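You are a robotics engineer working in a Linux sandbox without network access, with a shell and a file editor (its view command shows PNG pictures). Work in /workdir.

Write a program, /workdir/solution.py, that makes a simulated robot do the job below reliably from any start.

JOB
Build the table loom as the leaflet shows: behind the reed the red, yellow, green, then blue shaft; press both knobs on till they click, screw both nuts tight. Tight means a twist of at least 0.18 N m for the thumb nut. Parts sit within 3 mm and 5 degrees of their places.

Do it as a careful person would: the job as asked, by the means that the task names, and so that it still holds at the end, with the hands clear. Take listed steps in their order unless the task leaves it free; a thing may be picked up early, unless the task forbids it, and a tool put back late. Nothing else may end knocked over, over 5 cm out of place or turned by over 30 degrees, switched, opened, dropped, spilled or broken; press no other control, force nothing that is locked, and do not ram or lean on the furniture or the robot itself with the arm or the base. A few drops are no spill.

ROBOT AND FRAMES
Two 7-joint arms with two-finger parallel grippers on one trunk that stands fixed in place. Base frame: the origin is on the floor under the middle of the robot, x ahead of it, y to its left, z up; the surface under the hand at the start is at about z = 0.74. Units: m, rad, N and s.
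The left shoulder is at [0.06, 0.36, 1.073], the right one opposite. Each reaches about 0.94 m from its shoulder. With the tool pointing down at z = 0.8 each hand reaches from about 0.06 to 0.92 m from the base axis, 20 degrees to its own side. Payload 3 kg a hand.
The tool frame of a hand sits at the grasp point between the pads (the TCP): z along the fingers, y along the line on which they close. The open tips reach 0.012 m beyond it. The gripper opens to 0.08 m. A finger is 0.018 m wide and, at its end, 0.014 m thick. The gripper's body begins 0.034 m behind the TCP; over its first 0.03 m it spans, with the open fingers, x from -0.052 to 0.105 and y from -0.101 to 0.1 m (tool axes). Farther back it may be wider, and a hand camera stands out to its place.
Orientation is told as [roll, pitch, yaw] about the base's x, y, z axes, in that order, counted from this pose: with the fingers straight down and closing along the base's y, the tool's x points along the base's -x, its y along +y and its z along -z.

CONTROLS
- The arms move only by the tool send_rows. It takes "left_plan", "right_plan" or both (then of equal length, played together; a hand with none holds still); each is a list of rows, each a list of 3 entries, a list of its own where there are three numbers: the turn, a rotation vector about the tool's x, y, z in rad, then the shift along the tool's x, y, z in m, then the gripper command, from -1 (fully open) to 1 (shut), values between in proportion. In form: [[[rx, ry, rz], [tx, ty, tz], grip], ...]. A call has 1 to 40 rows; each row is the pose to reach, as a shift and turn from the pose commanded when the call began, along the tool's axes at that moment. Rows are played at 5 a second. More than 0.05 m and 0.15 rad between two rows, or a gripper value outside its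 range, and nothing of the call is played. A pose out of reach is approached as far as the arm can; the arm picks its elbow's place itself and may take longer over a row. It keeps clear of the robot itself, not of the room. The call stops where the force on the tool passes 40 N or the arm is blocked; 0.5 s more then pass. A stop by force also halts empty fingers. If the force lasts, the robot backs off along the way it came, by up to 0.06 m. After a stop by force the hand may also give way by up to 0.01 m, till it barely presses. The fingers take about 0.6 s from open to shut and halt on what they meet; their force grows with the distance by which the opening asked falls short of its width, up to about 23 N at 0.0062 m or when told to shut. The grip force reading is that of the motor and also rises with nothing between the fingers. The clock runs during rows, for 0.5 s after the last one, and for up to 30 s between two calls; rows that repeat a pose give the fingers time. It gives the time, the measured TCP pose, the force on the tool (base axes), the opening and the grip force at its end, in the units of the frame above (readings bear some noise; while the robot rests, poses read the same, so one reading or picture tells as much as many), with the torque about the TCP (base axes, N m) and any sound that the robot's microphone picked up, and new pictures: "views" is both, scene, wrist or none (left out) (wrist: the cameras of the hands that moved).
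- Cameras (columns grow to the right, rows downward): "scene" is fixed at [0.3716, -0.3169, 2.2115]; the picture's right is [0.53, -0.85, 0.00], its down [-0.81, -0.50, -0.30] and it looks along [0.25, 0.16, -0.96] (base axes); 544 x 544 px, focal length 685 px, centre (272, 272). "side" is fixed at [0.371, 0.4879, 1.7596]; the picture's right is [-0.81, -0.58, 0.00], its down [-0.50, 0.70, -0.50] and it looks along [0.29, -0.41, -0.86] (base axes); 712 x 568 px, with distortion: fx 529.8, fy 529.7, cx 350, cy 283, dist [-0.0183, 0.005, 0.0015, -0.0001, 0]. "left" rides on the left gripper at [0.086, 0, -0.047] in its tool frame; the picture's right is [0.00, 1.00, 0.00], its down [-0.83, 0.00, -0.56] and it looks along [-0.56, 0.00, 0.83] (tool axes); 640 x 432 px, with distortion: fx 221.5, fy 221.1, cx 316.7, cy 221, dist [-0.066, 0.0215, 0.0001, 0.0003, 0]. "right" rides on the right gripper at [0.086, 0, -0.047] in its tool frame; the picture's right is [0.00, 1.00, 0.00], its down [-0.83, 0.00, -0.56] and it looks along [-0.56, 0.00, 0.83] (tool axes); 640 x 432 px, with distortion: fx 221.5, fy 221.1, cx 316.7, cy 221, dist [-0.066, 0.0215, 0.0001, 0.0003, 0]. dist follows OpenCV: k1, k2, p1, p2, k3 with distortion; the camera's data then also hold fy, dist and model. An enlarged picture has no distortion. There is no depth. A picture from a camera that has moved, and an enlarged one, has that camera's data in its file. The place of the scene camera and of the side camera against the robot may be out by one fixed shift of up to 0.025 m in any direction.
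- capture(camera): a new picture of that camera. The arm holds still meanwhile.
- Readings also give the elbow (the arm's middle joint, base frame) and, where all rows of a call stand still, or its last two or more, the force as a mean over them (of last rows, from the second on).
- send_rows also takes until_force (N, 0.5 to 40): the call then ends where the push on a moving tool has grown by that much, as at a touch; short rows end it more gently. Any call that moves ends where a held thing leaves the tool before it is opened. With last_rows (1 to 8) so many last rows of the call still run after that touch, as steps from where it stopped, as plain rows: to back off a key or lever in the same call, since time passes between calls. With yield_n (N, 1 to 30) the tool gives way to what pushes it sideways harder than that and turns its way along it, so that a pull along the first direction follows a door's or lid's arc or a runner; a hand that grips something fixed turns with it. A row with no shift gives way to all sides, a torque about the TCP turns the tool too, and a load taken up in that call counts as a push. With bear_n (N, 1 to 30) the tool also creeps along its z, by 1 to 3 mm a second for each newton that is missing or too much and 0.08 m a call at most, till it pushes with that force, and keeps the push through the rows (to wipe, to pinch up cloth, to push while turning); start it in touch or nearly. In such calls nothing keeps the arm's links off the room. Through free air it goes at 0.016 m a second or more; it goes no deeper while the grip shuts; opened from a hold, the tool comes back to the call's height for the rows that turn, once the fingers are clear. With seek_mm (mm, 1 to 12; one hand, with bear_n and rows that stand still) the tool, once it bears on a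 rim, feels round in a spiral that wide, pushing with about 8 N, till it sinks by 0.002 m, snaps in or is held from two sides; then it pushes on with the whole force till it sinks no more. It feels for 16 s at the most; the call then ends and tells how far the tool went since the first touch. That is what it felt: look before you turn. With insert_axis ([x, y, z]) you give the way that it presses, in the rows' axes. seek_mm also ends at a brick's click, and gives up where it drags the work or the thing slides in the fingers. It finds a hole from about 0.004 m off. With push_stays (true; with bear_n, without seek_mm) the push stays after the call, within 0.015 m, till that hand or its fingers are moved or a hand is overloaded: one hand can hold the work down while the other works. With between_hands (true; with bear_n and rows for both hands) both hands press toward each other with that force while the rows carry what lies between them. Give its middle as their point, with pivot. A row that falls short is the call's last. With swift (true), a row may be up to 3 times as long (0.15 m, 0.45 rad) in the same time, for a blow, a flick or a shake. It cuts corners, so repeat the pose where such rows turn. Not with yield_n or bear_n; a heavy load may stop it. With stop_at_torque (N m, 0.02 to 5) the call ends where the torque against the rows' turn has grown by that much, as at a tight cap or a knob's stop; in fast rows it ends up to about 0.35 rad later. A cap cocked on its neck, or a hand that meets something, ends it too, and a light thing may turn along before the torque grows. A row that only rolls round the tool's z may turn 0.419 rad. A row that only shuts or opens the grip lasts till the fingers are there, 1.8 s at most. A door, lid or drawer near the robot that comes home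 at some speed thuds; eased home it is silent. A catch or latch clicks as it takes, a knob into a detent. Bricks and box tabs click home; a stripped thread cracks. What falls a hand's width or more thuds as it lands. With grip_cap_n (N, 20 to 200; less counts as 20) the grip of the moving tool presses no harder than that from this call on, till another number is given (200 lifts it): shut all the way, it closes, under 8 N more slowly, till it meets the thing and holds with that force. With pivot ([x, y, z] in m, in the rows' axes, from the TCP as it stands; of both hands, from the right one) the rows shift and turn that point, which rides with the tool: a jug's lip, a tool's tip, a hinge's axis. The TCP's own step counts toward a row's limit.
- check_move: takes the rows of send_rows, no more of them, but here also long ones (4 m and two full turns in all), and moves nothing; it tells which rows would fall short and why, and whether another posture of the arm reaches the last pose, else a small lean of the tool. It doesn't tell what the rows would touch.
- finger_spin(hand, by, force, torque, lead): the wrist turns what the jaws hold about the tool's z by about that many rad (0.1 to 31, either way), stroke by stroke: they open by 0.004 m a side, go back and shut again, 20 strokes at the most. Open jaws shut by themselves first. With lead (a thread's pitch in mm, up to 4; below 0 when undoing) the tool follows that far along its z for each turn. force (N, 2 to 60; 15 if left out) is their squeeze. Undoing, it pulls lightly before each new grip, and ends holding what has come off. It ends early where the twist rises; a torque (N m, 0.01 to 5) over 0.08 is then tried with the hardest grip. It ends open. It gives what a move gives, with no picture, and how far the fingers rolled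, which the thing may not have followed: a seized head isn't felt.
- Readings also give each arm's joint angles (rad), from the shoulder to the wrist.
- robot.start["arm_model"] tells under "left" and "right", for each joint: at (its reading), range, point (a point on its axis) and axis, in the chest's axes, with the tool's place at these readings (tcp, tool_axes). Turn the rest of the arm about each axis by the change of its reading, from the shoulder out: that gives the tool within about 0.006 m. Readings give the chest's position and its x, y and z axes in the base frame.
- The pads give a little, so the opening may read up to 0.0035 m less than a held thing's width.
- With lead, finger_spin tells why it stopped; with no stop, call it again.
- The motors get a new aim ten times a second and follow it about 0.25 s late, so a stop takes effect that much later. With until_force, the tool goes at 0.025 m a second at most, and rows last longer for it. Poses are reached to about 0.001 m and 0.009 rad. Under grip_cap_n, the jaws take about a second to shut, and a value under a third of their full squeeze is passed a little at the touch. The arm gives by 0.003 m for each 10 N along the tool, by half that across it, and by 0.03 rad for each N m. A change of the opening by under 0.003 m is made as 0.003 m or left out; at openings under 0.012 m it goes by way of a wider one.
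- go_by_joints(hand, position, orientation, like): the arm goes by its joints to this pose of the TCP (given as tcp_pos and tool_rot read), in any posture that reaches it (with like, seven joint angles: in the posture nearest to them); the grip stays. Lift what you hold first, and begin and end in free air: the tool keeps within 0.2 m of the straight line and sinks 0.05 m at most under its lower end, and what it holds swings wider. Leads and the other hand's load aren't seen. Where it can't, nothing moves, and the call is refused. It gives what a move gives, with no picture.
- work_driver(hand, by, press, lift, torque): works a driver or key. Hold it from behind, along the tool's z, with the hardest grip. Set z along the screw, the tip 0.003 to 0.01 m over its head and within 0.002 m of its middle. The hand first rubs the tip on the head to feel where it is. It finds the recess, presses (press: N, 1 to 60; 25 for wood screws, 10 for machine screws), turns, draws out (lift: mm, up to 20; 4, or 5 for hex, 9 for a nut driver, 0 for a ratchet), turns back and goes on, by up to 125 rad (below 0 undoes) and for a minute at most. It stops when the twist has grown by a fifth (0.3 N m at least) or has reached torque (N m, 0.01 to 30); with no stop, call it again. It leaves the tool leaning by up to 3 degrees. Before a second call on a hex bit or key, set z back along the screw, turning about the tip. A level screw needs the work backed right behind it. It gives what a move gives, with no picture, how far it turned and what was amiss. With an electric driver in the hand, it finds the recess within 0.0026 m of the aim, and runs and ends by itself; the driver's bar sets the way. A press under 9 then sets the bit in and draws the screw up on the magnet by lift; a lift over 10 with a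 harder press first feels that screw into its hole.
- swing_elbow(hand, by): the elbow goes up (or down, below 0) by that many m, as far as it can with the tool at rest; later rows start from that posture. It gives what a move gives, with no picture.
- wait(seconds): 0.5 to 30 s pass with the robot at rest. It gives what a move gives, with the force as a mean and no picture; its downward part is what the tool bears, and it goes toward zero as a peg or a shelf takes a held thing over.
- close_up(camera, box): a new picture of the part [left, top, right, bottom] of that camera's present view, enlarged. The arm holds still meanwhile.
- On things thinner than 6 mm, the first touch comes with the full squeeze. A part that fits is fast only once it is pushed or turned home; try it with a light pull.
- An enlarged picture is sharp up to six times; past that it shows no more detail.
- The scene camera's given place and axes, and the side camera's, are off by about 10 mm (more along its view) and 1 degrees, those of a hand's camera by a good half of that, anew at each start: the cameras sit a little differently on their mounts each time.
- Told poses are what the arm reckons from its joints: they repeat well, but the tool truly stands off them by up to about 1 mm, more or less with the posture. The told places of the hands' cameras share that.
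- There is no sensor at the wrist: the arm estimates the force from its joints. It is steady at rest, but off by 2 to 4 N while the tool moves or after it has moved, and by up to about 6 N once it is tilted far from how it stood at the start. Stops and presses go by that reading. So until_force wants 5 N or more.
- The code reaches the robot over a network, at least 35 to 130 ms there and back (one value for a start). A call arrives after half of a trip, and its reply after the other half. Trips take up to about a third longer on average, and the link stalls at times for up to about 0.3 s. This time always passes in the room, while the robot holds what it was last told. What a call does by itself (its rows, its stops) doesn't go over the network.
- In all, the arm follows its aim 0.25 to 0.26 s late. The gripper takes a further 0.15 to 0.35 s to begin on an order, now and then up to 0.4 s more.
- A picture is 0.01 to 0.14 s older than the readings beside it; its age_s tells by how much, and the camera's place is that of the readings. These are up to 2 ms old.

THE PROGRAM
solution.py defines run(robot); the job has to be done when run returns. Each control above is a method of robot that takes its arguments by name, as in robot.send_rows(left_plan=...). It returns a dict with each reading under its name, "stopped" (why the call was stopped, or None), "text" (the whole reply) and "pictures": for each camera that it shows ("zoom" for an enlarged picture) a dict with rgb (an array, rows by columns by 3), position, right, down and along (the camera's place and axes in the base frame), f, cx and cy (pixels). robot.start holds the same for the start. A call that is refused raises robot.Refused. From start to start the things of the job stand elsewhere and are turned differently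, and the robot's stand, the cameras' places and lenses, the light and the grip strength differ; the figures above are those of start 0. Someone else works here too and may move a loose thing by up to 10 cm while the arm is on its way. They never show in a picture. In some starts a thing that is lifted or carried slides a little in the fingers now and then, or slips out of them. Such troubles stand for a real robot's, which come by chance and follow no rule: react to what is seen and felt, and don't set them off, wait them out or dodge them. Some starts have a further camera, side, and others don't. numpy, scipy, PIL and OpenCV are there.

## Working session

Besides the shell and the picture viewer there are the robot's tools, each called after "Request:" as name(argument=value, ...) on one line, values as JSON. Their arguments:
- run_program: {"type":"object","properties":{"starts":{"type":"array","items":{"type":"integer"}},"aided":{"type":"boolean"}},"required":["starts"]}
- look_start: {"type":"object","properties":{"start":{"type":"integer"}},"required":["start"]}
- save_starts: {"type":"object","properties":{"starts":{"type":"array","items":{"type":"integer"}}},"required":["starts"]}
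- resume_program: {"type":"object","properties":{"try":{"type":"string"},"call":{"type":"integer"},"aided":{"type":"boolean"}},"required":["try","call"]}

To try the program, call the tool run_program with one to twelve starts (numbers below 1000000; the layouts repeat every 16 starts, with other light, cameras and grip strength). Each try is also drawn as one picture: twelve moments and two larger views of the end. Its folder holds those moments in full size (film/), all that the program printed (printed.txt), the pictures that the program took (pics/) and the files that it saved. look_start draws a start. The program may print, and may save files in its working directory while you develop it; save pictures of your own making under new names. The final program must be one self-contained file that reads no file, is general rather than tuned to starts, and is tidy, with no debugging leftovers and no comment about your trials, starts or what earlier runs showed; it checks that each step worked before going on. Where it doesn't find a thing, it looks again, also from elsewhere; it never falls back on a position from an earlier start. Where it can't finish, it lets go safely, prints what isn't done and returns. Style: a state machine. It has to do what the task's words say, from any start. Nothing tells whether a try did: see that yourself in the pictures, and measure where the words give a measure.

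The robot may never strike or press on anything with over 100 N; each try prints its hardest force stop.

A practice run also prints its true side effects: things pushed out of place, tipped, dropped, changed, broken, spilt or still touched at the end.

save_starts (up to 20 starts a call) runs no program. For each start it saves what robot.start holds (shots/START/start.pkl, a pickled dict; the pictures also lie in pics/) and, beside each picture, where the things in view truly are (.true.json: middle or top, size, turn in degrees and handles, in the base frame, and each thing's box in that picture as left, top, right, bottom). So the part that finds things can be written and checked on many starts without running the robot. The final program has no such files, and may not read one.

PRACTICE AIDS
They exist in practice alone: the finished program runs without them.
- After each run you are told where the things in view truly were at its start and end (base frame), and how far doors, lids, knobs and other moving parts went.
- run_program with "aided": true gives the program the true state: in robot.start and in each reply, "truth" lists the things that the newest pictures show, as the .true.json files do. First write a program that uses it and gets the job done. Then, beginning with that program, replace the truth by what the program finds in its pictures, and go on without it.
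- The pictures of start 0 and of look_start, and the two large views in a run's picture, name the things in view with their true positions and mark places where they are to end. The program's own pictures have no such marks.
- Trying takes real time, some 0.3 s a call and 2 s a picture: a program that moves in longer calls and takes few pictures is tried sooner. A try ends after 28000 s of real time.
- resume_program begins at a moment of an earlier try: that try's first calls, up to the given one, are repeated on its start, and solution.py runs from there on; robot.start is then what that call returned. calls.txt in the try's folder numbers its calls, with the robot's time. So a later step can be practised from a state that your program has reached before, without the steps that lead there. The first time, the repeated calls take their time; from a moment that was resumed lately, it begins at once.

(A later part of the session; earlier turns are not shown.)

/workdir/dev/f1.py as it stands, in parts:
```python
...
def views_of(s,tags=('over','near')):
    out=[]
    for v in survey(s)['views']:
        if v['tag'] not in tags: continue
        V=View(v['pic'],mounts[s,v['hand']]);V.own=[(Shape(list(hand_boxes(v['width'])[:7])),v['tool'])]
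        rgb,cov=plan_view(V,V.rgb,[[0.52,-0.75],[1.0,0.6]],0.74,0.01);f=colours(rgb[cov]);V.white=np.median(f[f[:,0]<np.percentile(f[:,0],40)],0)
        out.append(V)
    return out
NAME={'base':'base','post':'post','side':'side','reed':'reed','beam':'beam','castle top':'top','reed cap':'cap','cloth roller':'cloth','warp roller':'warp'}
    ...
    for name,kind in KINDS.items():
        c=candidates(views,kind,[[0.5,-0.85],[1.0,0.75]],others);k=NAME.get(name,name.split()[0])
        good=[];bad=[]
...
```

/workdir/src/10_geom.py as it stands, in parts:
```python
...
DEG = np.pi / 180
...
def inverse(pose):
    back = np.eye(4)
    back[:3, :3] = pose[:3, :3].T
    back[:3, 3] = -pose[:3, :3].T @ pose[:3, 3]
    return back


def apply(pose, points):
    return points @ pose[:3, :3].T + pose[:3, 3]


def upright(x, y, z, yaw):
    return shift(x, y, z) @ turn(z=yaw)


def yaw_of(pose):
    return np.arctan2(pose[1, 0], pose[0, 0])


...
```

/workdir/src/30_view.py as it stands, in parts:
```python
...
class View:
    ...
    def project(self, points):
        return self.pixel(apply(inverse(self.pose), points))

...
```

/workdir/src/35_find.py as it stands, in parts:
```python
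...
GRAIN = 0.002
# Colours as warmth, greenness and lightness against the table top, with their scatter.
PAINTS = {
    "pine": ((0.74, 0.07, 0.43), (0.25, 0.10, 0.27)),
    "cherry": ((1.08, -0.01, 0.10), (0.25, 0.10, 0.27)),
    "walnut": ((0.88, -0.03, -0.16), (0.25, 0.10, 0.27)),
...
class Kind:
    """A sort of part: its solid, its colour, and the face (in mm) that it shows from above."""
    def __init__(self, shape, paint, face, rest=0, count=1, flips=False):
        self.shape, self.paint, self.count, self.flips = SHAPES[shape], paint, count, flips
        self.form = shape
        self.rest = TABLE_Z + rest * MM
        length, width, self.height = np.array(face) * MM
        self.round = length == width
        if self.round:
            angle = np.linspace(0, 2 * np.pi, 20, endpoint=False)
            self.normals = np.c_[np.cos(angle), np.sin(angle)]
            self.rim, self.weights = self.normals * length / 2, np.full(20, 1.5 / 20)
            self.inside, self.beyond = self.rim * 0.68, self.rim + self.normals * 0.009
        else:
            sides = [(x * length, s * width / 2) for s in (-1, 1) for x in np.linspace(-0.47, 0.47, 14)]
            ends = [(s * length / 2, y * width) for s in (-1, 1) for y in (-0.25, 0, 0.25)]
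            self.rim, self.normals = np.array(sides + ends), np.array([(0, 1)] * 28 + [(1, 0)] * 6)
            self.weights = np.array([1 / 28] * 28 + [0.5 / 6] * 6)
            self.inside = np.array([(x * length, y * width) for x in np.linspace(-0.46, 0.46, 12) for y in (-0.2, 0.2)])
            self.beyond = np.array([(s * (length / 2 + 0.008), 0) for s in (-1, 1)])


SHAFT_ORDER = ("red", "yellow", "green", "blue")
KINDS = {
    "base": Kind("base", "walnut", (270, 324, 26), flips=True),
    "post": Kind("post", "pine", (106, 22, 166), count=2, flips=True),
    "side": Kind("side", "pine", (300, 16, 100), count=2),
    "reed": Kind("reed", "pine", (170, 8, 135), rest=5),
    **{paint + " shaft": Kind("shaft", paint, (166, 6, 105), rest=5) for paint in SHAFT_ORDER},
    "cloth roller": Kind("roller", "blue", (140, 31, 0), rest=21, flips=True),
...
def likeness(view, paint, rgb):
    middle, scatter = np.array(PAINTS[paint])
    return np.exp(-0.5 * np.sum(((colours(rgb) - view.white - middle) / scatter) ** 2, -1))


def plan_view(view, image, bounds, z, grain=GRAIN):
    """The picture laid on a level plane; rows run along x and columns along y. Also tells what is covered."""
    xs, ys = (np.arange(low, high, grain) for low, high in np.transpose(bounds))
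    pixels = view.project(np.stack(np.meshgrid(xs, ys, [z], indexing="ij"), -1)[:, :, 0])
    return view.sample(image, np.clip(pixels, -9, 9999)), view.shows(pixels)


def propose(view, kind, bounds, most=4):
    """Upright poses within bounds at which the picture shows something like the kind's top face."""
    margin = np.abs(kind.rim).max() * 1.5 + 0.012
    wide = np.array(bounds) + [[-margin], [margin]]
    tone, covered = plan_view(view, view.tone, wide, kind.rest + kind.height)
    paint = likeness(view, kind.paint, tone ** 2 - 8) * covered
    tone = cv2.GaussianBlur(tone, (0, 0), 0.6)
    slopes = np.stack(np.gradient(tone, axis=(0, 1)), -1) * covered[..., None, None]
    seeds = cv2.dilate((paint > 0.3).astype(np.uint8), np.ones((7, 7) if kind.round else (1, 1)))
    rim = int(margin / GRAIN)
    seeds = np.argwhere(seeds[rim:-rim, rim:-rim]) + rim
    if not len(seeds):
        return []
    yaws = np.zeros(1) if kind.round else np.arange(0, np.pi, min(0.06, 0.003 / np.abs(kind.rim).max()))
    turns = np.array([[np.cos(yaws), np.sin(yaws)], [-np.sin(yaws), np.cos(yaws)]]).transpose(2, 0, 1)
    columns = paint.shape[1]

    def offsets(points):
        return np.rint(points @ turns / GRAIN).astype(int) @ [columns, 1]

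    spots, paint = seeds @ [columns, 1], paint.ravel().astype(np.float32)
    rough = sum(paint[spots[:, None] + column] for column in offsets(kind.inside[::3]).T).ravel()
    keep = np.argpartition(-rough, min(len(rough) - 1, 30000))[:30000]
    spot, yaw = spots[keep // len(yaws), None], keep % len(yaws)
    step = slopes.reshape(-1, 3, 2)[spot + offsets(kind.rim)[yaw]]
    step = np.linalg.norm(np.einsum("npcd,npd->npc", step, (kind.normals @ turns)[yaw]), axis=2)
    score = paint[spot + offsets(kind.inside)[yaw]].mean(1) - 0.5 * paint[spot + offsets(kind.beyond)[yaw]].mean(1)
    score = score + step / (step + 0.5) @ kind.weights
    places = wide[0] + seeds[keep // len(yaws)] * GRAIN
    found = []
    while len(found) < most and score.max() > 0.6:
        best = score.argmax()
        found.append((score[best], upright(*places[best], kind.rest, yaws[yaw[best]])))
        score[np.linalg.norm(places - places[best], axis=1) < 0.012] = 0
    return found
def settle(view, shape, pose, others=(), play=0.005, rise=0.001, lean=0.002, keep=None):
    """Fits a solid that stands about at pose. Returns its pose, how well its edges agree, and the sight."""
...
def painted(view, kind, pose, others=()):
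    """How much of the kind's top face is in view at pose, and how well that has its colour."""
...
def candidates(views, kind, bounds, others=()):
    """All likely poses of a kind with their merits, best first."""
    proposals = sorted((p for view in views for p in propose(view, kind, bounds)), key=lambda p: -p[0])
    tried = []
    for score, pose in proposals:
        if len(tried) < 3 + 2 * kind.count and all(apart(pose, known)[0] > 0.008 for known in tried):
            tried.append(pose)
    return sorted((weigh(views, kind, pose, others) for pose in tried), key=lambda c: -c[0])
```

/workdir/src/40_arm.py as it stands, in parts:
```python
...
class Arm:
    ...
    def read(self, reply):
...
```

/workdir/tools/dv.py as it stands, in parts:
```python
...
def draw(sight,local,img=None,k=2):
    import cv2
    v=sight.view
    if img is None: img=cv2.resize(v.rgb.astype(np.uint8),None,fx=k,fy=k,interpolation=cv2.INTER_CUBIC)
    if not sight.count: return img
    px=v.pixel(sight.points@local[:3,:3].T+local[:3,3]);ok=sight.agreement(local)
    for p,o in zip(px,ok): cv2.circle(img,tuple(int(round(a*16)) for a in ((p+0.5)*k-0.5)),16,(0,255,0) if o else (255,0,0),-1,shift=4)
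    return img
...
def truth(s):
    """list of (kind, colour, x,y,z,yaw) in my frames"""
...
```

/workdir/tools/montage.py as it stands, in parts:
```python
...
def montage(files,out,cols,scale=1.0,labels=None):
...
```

View /workdir/tmp/a.png

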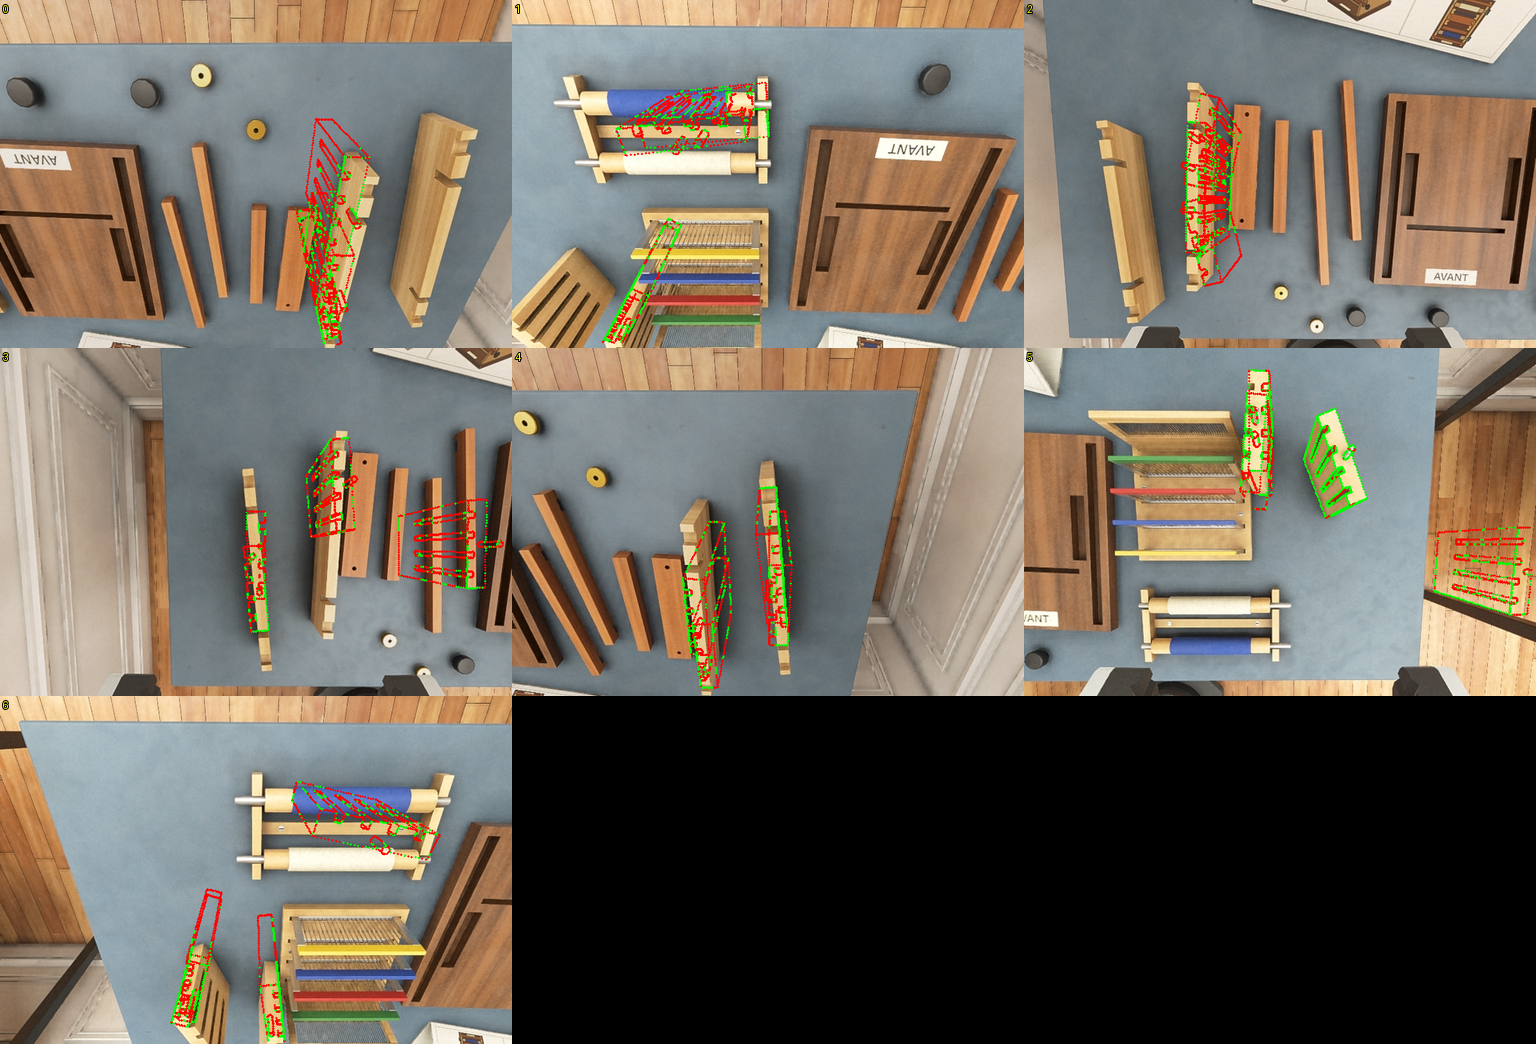

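```bash
cd /workdir && python - <<'EOF'
s=open('src/35_find.py').read()
s=s.replace('''PAINTS = {
    "pine": ((0.74, 0.07, 0.43), (0.25, 0.10, 0.27)),''','''PAINTS = {
    "table": ((0.0, 0.0, -0.05), (0.10, 0.05, 0.30)),
    "pine": ((0.68, 0.07, 0.43), (0.30, 0.10, 0.27)),''')
s=s.replace('''def propose(view, kind, bounds, most=4):
    """Upright poses within bounds at which the picture shows something like the kind's top face."""
    margin = np.abs(kind.rim).max() * 1.5 + 0.012
    wide = np.array(bounds) + [[-margin], [margin]]
    tone, covered = plan_view(view, view.tone, wide, kind.rest + kind.height)
    paint = likeness(view, kind.paint, tone ** 2 - 8) * covered
''','''def bare(views, bounds, z):
    """Where some picture looks through the level z onto the bare table."""
    maps = []
    for view in views:
        table = cv2.erode((likeness(view, "table", view.tone ** 2 - 8) > 0.3).astype(np.uint8), np.ones((5, 5)))
        table, covered = plan_view(view, table, bounds, z)
        maps.append((table > 0) & covered)
    return np.any(maps, 0)


def propose(view, kind, wide, room, most=4):
    """Upright poses at which the picture shows something like the kind's top face, within the room of a map."""
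    tone, covered = plan_view(view, view.tone, wide, kind.rest + kind.height)
    paint = np.minimum(1.6 * likeness(view, kind.paint, tone ** 2 - 8), 1) * covered * room - 0.5 * ~room
''')
s=s.replace("rim = int(margin / GRAIN)","rim = int(kind.margin / GRAIN)")
s=s.replace('''for s in (-1, 1)])


SHAFT_ORDER''','''for s in (-1, 1)])
        self.margin = np.abs(self.rim).max() * 1.5 + 0.012


SHAFT_ORDER''')
s=s.replace('''paint[spot + offsets(kind.beyond)[yaw]].mean(1)''','''paint[spot + offsets(kind.beyond)[yaw]].clip(0).mean(1)''')
s=s.replace('''    proposals = sorted((p for view in views for p in propose(view, kind, bounds)), key=lambda p: -p[0])
''','''    wide = np.array(bounds) + [[-kind.margin], [kind.margin]]
    levels = {"post": (0.05, 0.5, 0.95), "side": (0.1, 0.6), "knob": ()}.get(kind.form, (0.95,))
    room = np.ones(plan_view(views[0], views[0].tone, wide, 0)[1].shape, np.uint8)
    for level in levels:
        room[bare(views, wide, kind.rest + level * kind.height)] = 0
    for shape, pose in others:
        footprint = (apply(pose, shape.corners)[:, 1::-1] - wide[0, ::-1]) / GRAIN
        cv2.fillConvexPoly(room, cv2.convexHull(footprint.astype(np.int32)), 0)
    proposals = sorted((p for view in views for p in propose(view, kind, wide, room > 0)), key=lambda p: -p[0])
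''')
s=s.replace('''    "post": Kind("post", "pine", (106, 22, 166), count=2, flips=True),
    "side": Kind("side", "pine", (300, 16, 100), count=2),
''','''    "side": Kind("side", "pine", (300, 16, 100), count=2),
    "post": Kind("post", "pine", (106, 22, 166), count=2, flips=True),
''')
open('src/35_find.py','w').write(s)
EOF
sed -i 's/\[\[0.5,-0.85\],\[1.0,0.75\]\]/[[0.51,T[[t[0] for t in T].index("reed")][2]-0.41],[1.0,T[[t[0] for t in T].index("reed")][2]+0.98]]/' dev/f1.py
export OMP_NUM_THREADS=1; (python dev/f1.py 0 1 2 3 4 5 6 7 > tmp/o1 &  python dev/f1.py 8 9 10 11 12 13 14 15 > tmp/o2; wait); cat tmp/o1 tmp/o2
```

```text
16 26s base 75/51 side 81,80/37 post 85,79/38 reed 66/29 red 64/47 yellow 71/56 green 62/45 blue 64/26 cloth 76/15 warp 84/32 beam 92,55/30 top 98/17 cap 94/85 knob 73,68/42 nut 63,58/53
33 24s base 81/55 side 80,71/56 post 85,82/36 reed 69/16 red 73/45 yellow 69/62 green 60/63 blue 78/25 cloth 86/0 warp 84/47 beam 76,69/22 top 92/0 cap 100/65 knob 63,58/39 nut 65,54/41
50 24s base 83/46 side 77,67/51 post 87,82/25 reed 66/42 red 71/47 yellow 68/62 green 73/49 blue 68/47 cloth 74/16 warp 86/43 beam 83,80/42 top 99/19 cap 91/89 knob 73,70/43 nut 66,61/53
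67 24s base 85/57 side 86,74/36 post 90,82/46 reed 70/27 red 69/48 yellow 75/56 green 65/26 blue 73/51 cloth 81/26 warp 83/25 beam 77,56/32 top 89/38 cap 76/81 knob 72,69/41 nut 65,63/2
84 26s base 84/57 side 70,69/44 post 88,83/26 reed 66/60 red 67/47 yellow 78/47 green 65/37 blue 68/64 cloth 85/40 warp 90/47 beam 84,75/24 top 94/22 cap 86/52 knob 71,65/48 nut 62,60/42
101 26s base 80/37 side 71,70/41 post 84,81/27 reed 67/45 red 64/41 yellow 68/51 green 66/44 blue 63/26 cloth 82/25 warp 82/39 beam 76,75/23 top 98/20 cap 90/93 knob 58,47/42 nut 76,64/47
118 25s base 83/54 side 76,67/38 post 84,73/44 reed 69/20 red 70/49 yellow 74/52 green 69/0 blue 73/64 cloth 87/29 warp 85/29 beam 91,78/25 top 92/45 cap 97/80 knob 66,62/44 nut 70,70/53
135 26s base 77/53 side 69,66/31 post 83,81/37 reed 66/31 red 67/40 yellow 74/60 green 62/34 blue 67/23 cloth 83/27 warp 85/38 beam 92,65/24 top 89/0 cap 90/73 knob 72,70/45 nut 69,60/51
152 26s base 80/41 side 69,66/57 post 80,79/25 reed 76/23 red 72/56 yellow 73/53 green 65/30 blue 77/25 cloth 83/30 warp 87/44 beam 90,69/28 top 78/19 cap 90/31 knob 83,66/45 nut 62,57/44
169 24s base 84/35 side 74,71/42 post 78,75/30 reed 73/30 !!red /61 yellow 78/58 green 70/0 blue 70/64 cloth 86/37 warp 84/27 beam 82,71/45 top 93/44 cap 93/66 knob 71,67/34 nut 69,55/1
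186 25s base 82/41 side 75,71/0 post 89,82/26 reed 71/42 red 74/55 yellow 77/67 green 73/38 blue 80/0 cloth 85/24 warp 88/40 beam 73,65/22 top 87/0 cap 78/54 knob 77,67/46 nut 59,56/51
203 24s base 80/51 side 72,70/43 post 81,69/24 reed 67/33 red 72/49 yellow 76/46 green 61/0 blue 79/0 !!cloth /71 warp 81/38 beam 93,65/28 top 90/0 cap 80/64 knob 74,63/40 nut 81,60/37
220 26s base 81/40 side 68,65/32 post 87,85/41 reed 75/19 red 72/55 yellow 79/0 green 66/0 blue 73/32 cloth 83/21 warp 86/43 beam 78,76/20 top 95/0 cap 88/46 knob 81,73/53 nut 77,66/53
237 26s base 82/55 side 71,66/45 post 87,82/52 reed 75/34 red 72/48 yellow 68/55 green 76/0 blue 81/68 cloth 86/26 warp 87/44 beam 88,51/39 top 93/53 cap 91/92 knob 77,73/41 nut 71,61/54
254 27s base 83/57 side 75,71/50 post 83,77/49 reed 70/37 red 76/54 yellow 75/60 green 78/51 blue 78/57 cloth 81/24 warp 88/42 beam 79,68/22 top 95/46 cap 58/89 knob 81,61/51 nut 76,52/51
271 25s base 78/38 side 67,65/47 post 85,81/20 reed 71/22 red 67/38 yellow 70/73 green 55/41 blue 77/0 !!cloth /73 warp 79/40 beam 81,71/37 top 87/44 cap 99/42 knob 75,74/36 nut 81,54/32
```

```bash
cd /workdir && cat > dev/f2.py <<'EOF'
import sys;sys.path.insert(0,'dev')
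from f1 import *
ims=[]
for arg in sys.argv[1:]:
    s,name=arg.split(':');s=int(s);views=views_of(s);kind=KINDS[name];T=truth(s);k=NAME.get(name,name.split()[0]);yc=[t[2] for t in T if t[0]=='reed'][0]
    inv={v:k for k,v in NAME.items()};order=list(KINDS)
    others=[(KINDS[inv.get(t[0],t[0]+' shaft')].shape,upright(*t[1:])) for t in T if order.index(inv.get(t[0],t[0]+' shaft'))<order.index(name)]
    print(arg,[np.round(t[1:],3) for t in T if t[0]==k])
    for m,p in candidates(views,kind,[[0.51,yc-.41],[1.0,yc+.98]],others)[:3]:
        print('  ',round(m,2),p[:3,3],round(yaw_of(p)/DEG,1))
        fs=[(settle(v,kind.shape,p,others,0.002),v) for v in views if painted(v,kind,p,others)[0]>0.5]
        if not fs: continue
        (q,m,sight),v=max(fs,key=lambda f:f[0][1]);img=draw(sight,inverse(v.pose)@q)
        c=(v.project(p[:3,3]+[0,0,kind.height])*2).astype(int);img=np.pad(img,((300,300),(300,300),(0,0)));ims.append(img[max(c[1],0)+60:c[1]+540,max(c[0],0)+60:c[0]+540])
montage(ims,'tmp/a.png',6,0.55)
EOF
python dev/f2.py "254:reed cap" "101:reed cap" "169:red shaft" "203:cloth roller" "271:yellow shaft" "237:nut"
```

```text
254:reed cap [array([0.8  , 0.25 , 0.74 , 0.017])]
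   0.88 [ 0.8705 -0.3421  0.7402] 90.3
   0.58 [0.7987 0.25   0.7397] 0.9
   0.55 [0.7885 0.2497 0.74  ] 1.0
101:reed cap [array([ 0.854,  0.192,  0.74 , -3.124])]
   0.91 [ 0.8657 -0.392   0.74  ] 90.2
   0.9 [0.8539 0.1924 0.7397] 1.5
   0.78 [ 0.8179 -0.3923  0.7401] 90.2
169:red shaft [array([ 0.84 , -0.39 ,  0.745, -1.571])]
   0.61 [ 0.8415 -0.3966  0.7451] 90.0
   0.6 [ 0.8409 -0.4028  0.745 ] 90.2
   0.46 [ 0.8414 -0.3742  0.7453] 90.3
203:cloth roller [array([ 0.588, -0.364,  0.761, -1.571])]
   0.71 [ 0.587  -0.3687  0.7617] -89.8
   0.24 [ 0.6015 -0.3625  0.7612] 98.6
   0.22 [ 0.5879 -0.3803  0.7609] -99.2
271:yellow shaft [array([ 0.756, -0.34 ,  0.745, -1.571])]
   0.73 [ 0.7547 -0.3275  0.7451] 89.9
   0.7 [ 0.7547 -0.3402  0.745 ] 89.8
   0.58 [ 0.7545 -0.3505  0.7453] 89.8
237:nut []
   0.71 [0.6197 0.3102 0.7399] 0.0
   0.61 [0.5547 0.0798 0.74  ] -0.0
   0.54 [ 0.748  -0.2522  0.74  ] 0.0
```

View /workdir/tmp/a.png

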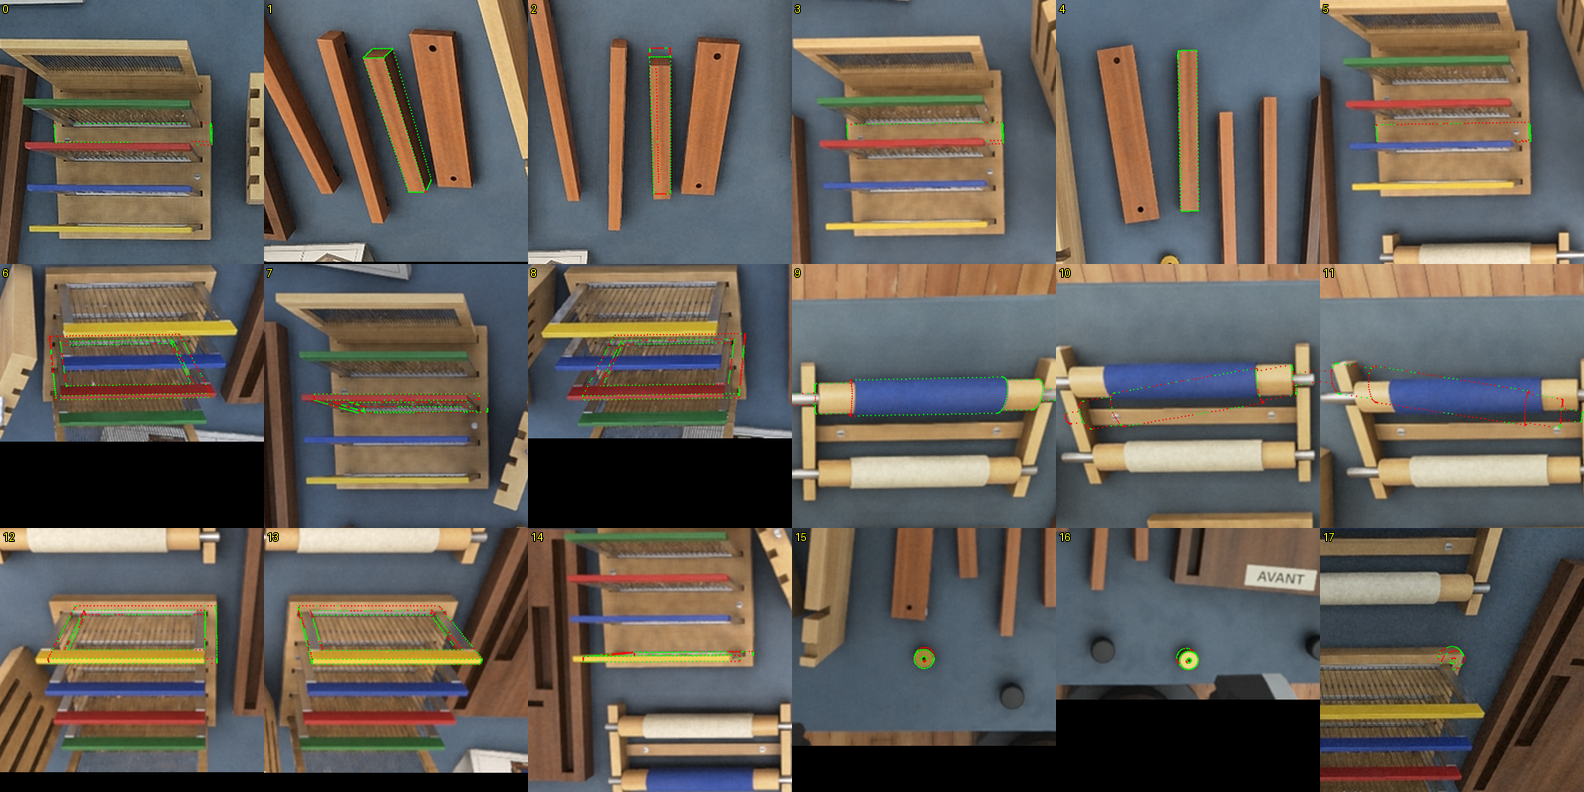

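```bash
cd /workdir; ls; ls src dev tools; wc -l src/*.py
```

```text
dev
pics
runs
shots
solution.py
src
start0
tmp
tools
dev:
c1.py
c2.py
e1.py
e2.py
e3.py
e4.py
f1.py
f2.py
lib0.py
m1.py
m2.py
m3.py
m4.py
s1.py

src:
10_geom.py
20_shape.py
25_parts.py
30_view.py
35_find.py
40_arm.py

tools:
cam.py
dv.py
montage.py
rect.py
   76 src/10_geom.py
  122 src/20_shape.py
   40 src/25_parts.py
  159 src/30_view.py
  186 src/35_find.py
  152 src/40_arm.py
  735 total
```

```bash
cd /workdir; cat src/10_geom.py src/20_shape.py src/25_parts.py
```

```text
import itertools

import cv2
import numpy as np
from scipy.spatial.transform import Rotation

MM = 0.001
DEG = np.pi / 180
UP = np.array([0.0, 0.0, 1.0])
HANDS = ("left", "right")


# ---------------------------------------------------------------- rigid motions

def shift(x=0.0, y=0.0, z=0.0):
    pose = np.eye(4)
    pose[:3, 3] = x, y, z
    return pose


def turn(x=0.0, y=0.0, z=0.0):
    pose = np.eye(4)
    pose[:3, :3] = cv2.Rodrigues(np.array([x, y, z], float))[0]
    return pose


def twist(six):
    """The pose that shifts by the first three numbers and turns by the last three."""
    pose = turn(*six[3:])
    pose[:3, 3] = six[:3]
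    return pose


def untwist(pose):
    return np.r_[pose[:3, 3], Rotation.from_matrix(pose[:3, :3]).as_rotvec()]


def inverse(pose):
    back = np.eye(4)
    back[:3, :3] = pose[:3, :3].T
    back[:3, 3] = -pose[:3, :3].T @ pose[:3, 3]
    return back


def apply(pose, points):
    return points @ pose[:3, :3].T + pose[:3, 3]


def upright(x, y, z, yaw):
    return shift(x, y, z) @ turn(z=yaw)


def yaw_of(pose):
    return np.arctan2(pose[1, 0], pose[0, 0])


def wrap(angle, period=2 * np.pi):
    return (angle + period / 2) % period - period / 2


def unit(vectors):
    return vectors / (np.linalg.norm(vectors, axis=-1, keepdims=True) + 1e-12)


def apart(a, b):
    """Distance and angle between two poses."""
    six = untwist(inverse(a) @ b)
    return np.linalg.norm(six[:3]), np.linalg.norm(six[3:])


def blend(a, b, share):
    pose = a @ turn(*untwist(inverse(a) @ b)[3:] * share)
    pose[:3, 3] = a[:3, 3] + (b[:3, 3] - a[:3, 3]) * share
    return pose


# ---------------------------------------------------------------- solids

def block(x, y, z):
    """A box from three spans in mm; a single number is a width about zero."""
    spans = [(-s / 2, s / 2) if np.isscalar(s) else sorted(s) for s in (x, y, z)]
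    return np.array(spans, float).T * MM


def rod(axis, span, diameter, at=(0, 0, 0)):
    """A cylinder along a local axis, in mm."""
    return axis, np.array(sorted(span)) * MM, diameter / 2 * MM, np.array(at, float) * MM


def along_edge(a, b):
    length = np.linalg.norm(b - a) / MM
    count = max(3, int(3.2 * np.sqrt(length)))
    inset = min(0.25, 1.0 / length)
    share = np.linspace(inset, 1 - inset, count)[:, None]
    return a + share * (b - a), np.tile(unit(b - a), (count, 1))


def round_rim(axis, level, radius, at):
    angle = np.linspace(0, 2 * np.pi, int(12 * np.sqrt(radius / MM)), endpoint=False)[:, None]
    u, v, w = np.roll(np.eye(3), -axis - 1, axis=0)
    out = np.cos(angle) * u + np.sin(angle) * v
    return at + level * w + radius * out, np.cross(w, out)


class Shape:
    """Blocks less cuts, plus rods; holes and printed patches add only their outlines."""

    def __init__(self, blocks=(), cuts=(), rods=(), holes=(), patches=()):
        self.rods = list(rods)
        edges = []
        self.boxes = np.zeros((0, 2, 3))
        if len(blocks):
            self._carve(blocks, cuts, edges)
        for axis, span, radius, at in list(rods) + list(holes):
            edges += [round_rim(axis, level, radius, at) for level in span]
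        for low, high in patches:
            corners = [np.where(pick, high, low) for pick in ((0, 0, 0), (1, 0, 0), (1, 1, 0), (0, 1, 0))]
            edges += [along_edge(corners[k - 1], corners[k]) for k in range(4)]
        self.points = np.vstack([e[0] for e in edges])
        self.tangents = np.vstack([e[1] for e in edges])
        self.hull = list(blocks)
        for axis, span, radius, at in self.rods:
            box = np.array([at - radius, at + radius])
            box[:, axis] = span
            self.hull.append(box)
        self.hull = np.array(self.hull)
        self.bounds = np.array([self.hull[:, 0].min(0), self.hull[:, 1].max(0)])
        self.corners = np.array(list(itertools.product(*self.bounds.T)))

    def _carve(self, blocks, cuts, edges):
        ticks = [np.unique(np.round([b[:, k] for b in list(blocks) + list(cuts)], 7)) for k in range(3)]
        middles = np.stack(np.meshgrid(*[(t[1:] + t[:-1]) / 2 for t in ticks], indexing="ij"), -1)

        def inside(boxes):
            found = np.zeros(middles.shape[:3], bool)
            for low, high in boxes:
                found |= np.all((middles > low) & (middles < high), -1)
            return found

        solid = inside(blocks) & ~inside(cuts)
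        padded = np.pad(solid, 1).astype(int)
        for axis in range(3):
            order = np.roll([0, 1, 2], -axis)
            cells = padded.transpose(order)
            crease = (cells[:, 1:, 1:] + cells[:, :-1, 1:] + cells[:, 1:, :-1] + cells[:, :-1, :-1]) % 2
            for j, k in np.argwhere(crease.any(0)):
                for run in np.flatnonzero(np.diff(crease[:, j, k])).reshape(-1, 2):
                    ends = np.zeros((2, 3))
                    ends[:, order] = [[ticks[order[0]][i], ticks[order[1]][j], ticks[order[2]][k]] for i in run]
                    edges.append(along_edge(*ends))
        boxes, rest = [], solid.copy()
        while rest.any():
            low = np.argwhere(rest)[0]
            high = low + 1
            for axis in range(3):
                while high[axis] < solid.shape[axis]:
                    wider = high + np.eye(3, dtype=int)[axis]
                    if not solid[tuple(map(slice, low, wider))].all():
                        break
                    high = wider
            rest[tuple(map(slice, low, high))] = False
            boxes.append([[ticks[k][end[k]] for k in range(3)] for end in (low, high)])
        self.boxes = np.array(boxes)

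    def outline(self, eye):
        """Points and tangents of all edges, with the flanks of the rods as seen from eye."""
        points, tangents = [self.points], [self.tangents]
        for axis, span, radius, at in self.rods:
            w = np.eye(3)[axis]
            to_eye = (eye - at) * (1 - w)
            near = min(radius / (np.linalg.norm(to_eye) + 1e-9), 1.0)
            for side in (-1, 1):
                out = near * unit(to_eye) + side * np.sqrt(1 - near ** 2) * np.cross(w, unit(to_eye))
                flank = along_edge(*(at + radius * out + level * w for level in span))
                points.append(flank[0])
                tangents.append(flank[1])
        return np.vstack(points), np.vstack(tangents)

    def hides(self, eye, points, swell=-0.00015):
        """Which points lie behind or in this solid, seen from eye; all in its own frame."""
        ray = points - eye
        ray = np.where(np.abs(ray) < 1e-9, 1e-9, ray)
        low = (self.boxes[:, None, 0] - swell - eye) / ray
        high = (self.boxes[:, None, 1] + swell - eye) / ray
        enter, leave = np.minimum(low, high).max(-1), np.maximum(low, high).min(-1)
        hidden = ((enter < leave) & (enter < 1) & (leave > 0)).any(0)
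        for axis, span, radius, at in self.rods:
            across = 1 - np.eye(3)[axis]
            a, b = (ray ** 2) @ across, ray @ ((eye - at) * across)
            square = b ** 2 - a * ((eye - at) ** 2 @ across - (radius + swell) ** 2)
            root = np.sqrt(np.maximum(square, 0))
            ends = (span[:, None] + [[-swell], [swell]] - eye[axis]) / ray[:, axis]
            enter = np.maximum((-b - root) / a, ends.min(0))
            leave = np.minimum((-b + root) / a, ends.max(0))
            hidden |= (square > 0) & (enter < leave) & (enter < 1) & (leave > 0)
        return hidden


# ---------------------------------------------------------------- the parts of the loom
# Each part has its origin under its middle, its length along x and its thickness along y.
# The base has x to the weaver's right and y to the back.

def pair(make):
    return [make(-1), make(1)]


def about(middle, width):
    return middle - width / 2, middle + width / 2


SHAPES = {
    "base": Shape(
        [block(270, 324, (0, 26))],
        pair(lambda s: block(about(113 * s, 16.8), 300.8, (10, 26)))
        + pair(lambda s: block(about(87 * s, 22.8), about(14, 106.8), (10, 26)))
        + [block(170.8, about(-58, 8.8), (10, 26))],
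        patches=[block(90.4, about(-143, 26.4), (26, 26))]),
    "side": Shape(
        [block(300, 16, (0, 100))],
        pair(lambda s: block(about(92 * s, 11.2), 16, (64, 100)))
        + pair(lambda s: block(about(132 * s, 17), 16, (90, 100)))),
    "beam": Shape([block(268, 16, (0, 26))], pair(lambda s: block(about(113 * s, 17), 16, (0, 6)))),
    "post": Shape(
        [block(106, 22, (0, 166))],
        [block(about(x, 7), (3.5, 11), (52, 166)) for x in (-36, -12, 12, 36)],
        [rod(2, (166, 194), 6, (0, -4, 0))]),
    "top": Shape([block(212, 44, (0, 16))], holes=pair(lambda s: rod(2, (0, 16), 7, (91 * s, 0, 0)))),
    "cap": Shape([block(190, 22, (0, 24))], [block(170.8, 8.8, (0, 12))]),
    "shaft": Shape([block(166, 6, (0, 105))], [block(141, 6, (11, 90))]),
    "reed": Shape([block(170, 8, (0, 135))], [block(146, 8, (62, 121))]),
    "roller": Shape(rods=[rod(0, (-123, 141.5), 10), rod(0, (-103, 103), 26), rod(0, (-70, 70), 31)]),
    "knob": Shape(rods=[rod(2, (0, 7), 22), rod(2, (8, 23), 33.2)]),
    "nut": Shape(rods=[rod(2, (0, 5), 14.5), rod(2, (5.4, 15.7), 25.4)], holes=[rod(2, (0, 16), 7)]),
    "rack": Shape([block(186, 198, (0, 20))]),
    "cradle": Shape(pair(lambda s: block(about(112.5 * s, 12), 126, (0, 28))) + [block(213, 16, (0, 6))]),
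}
```

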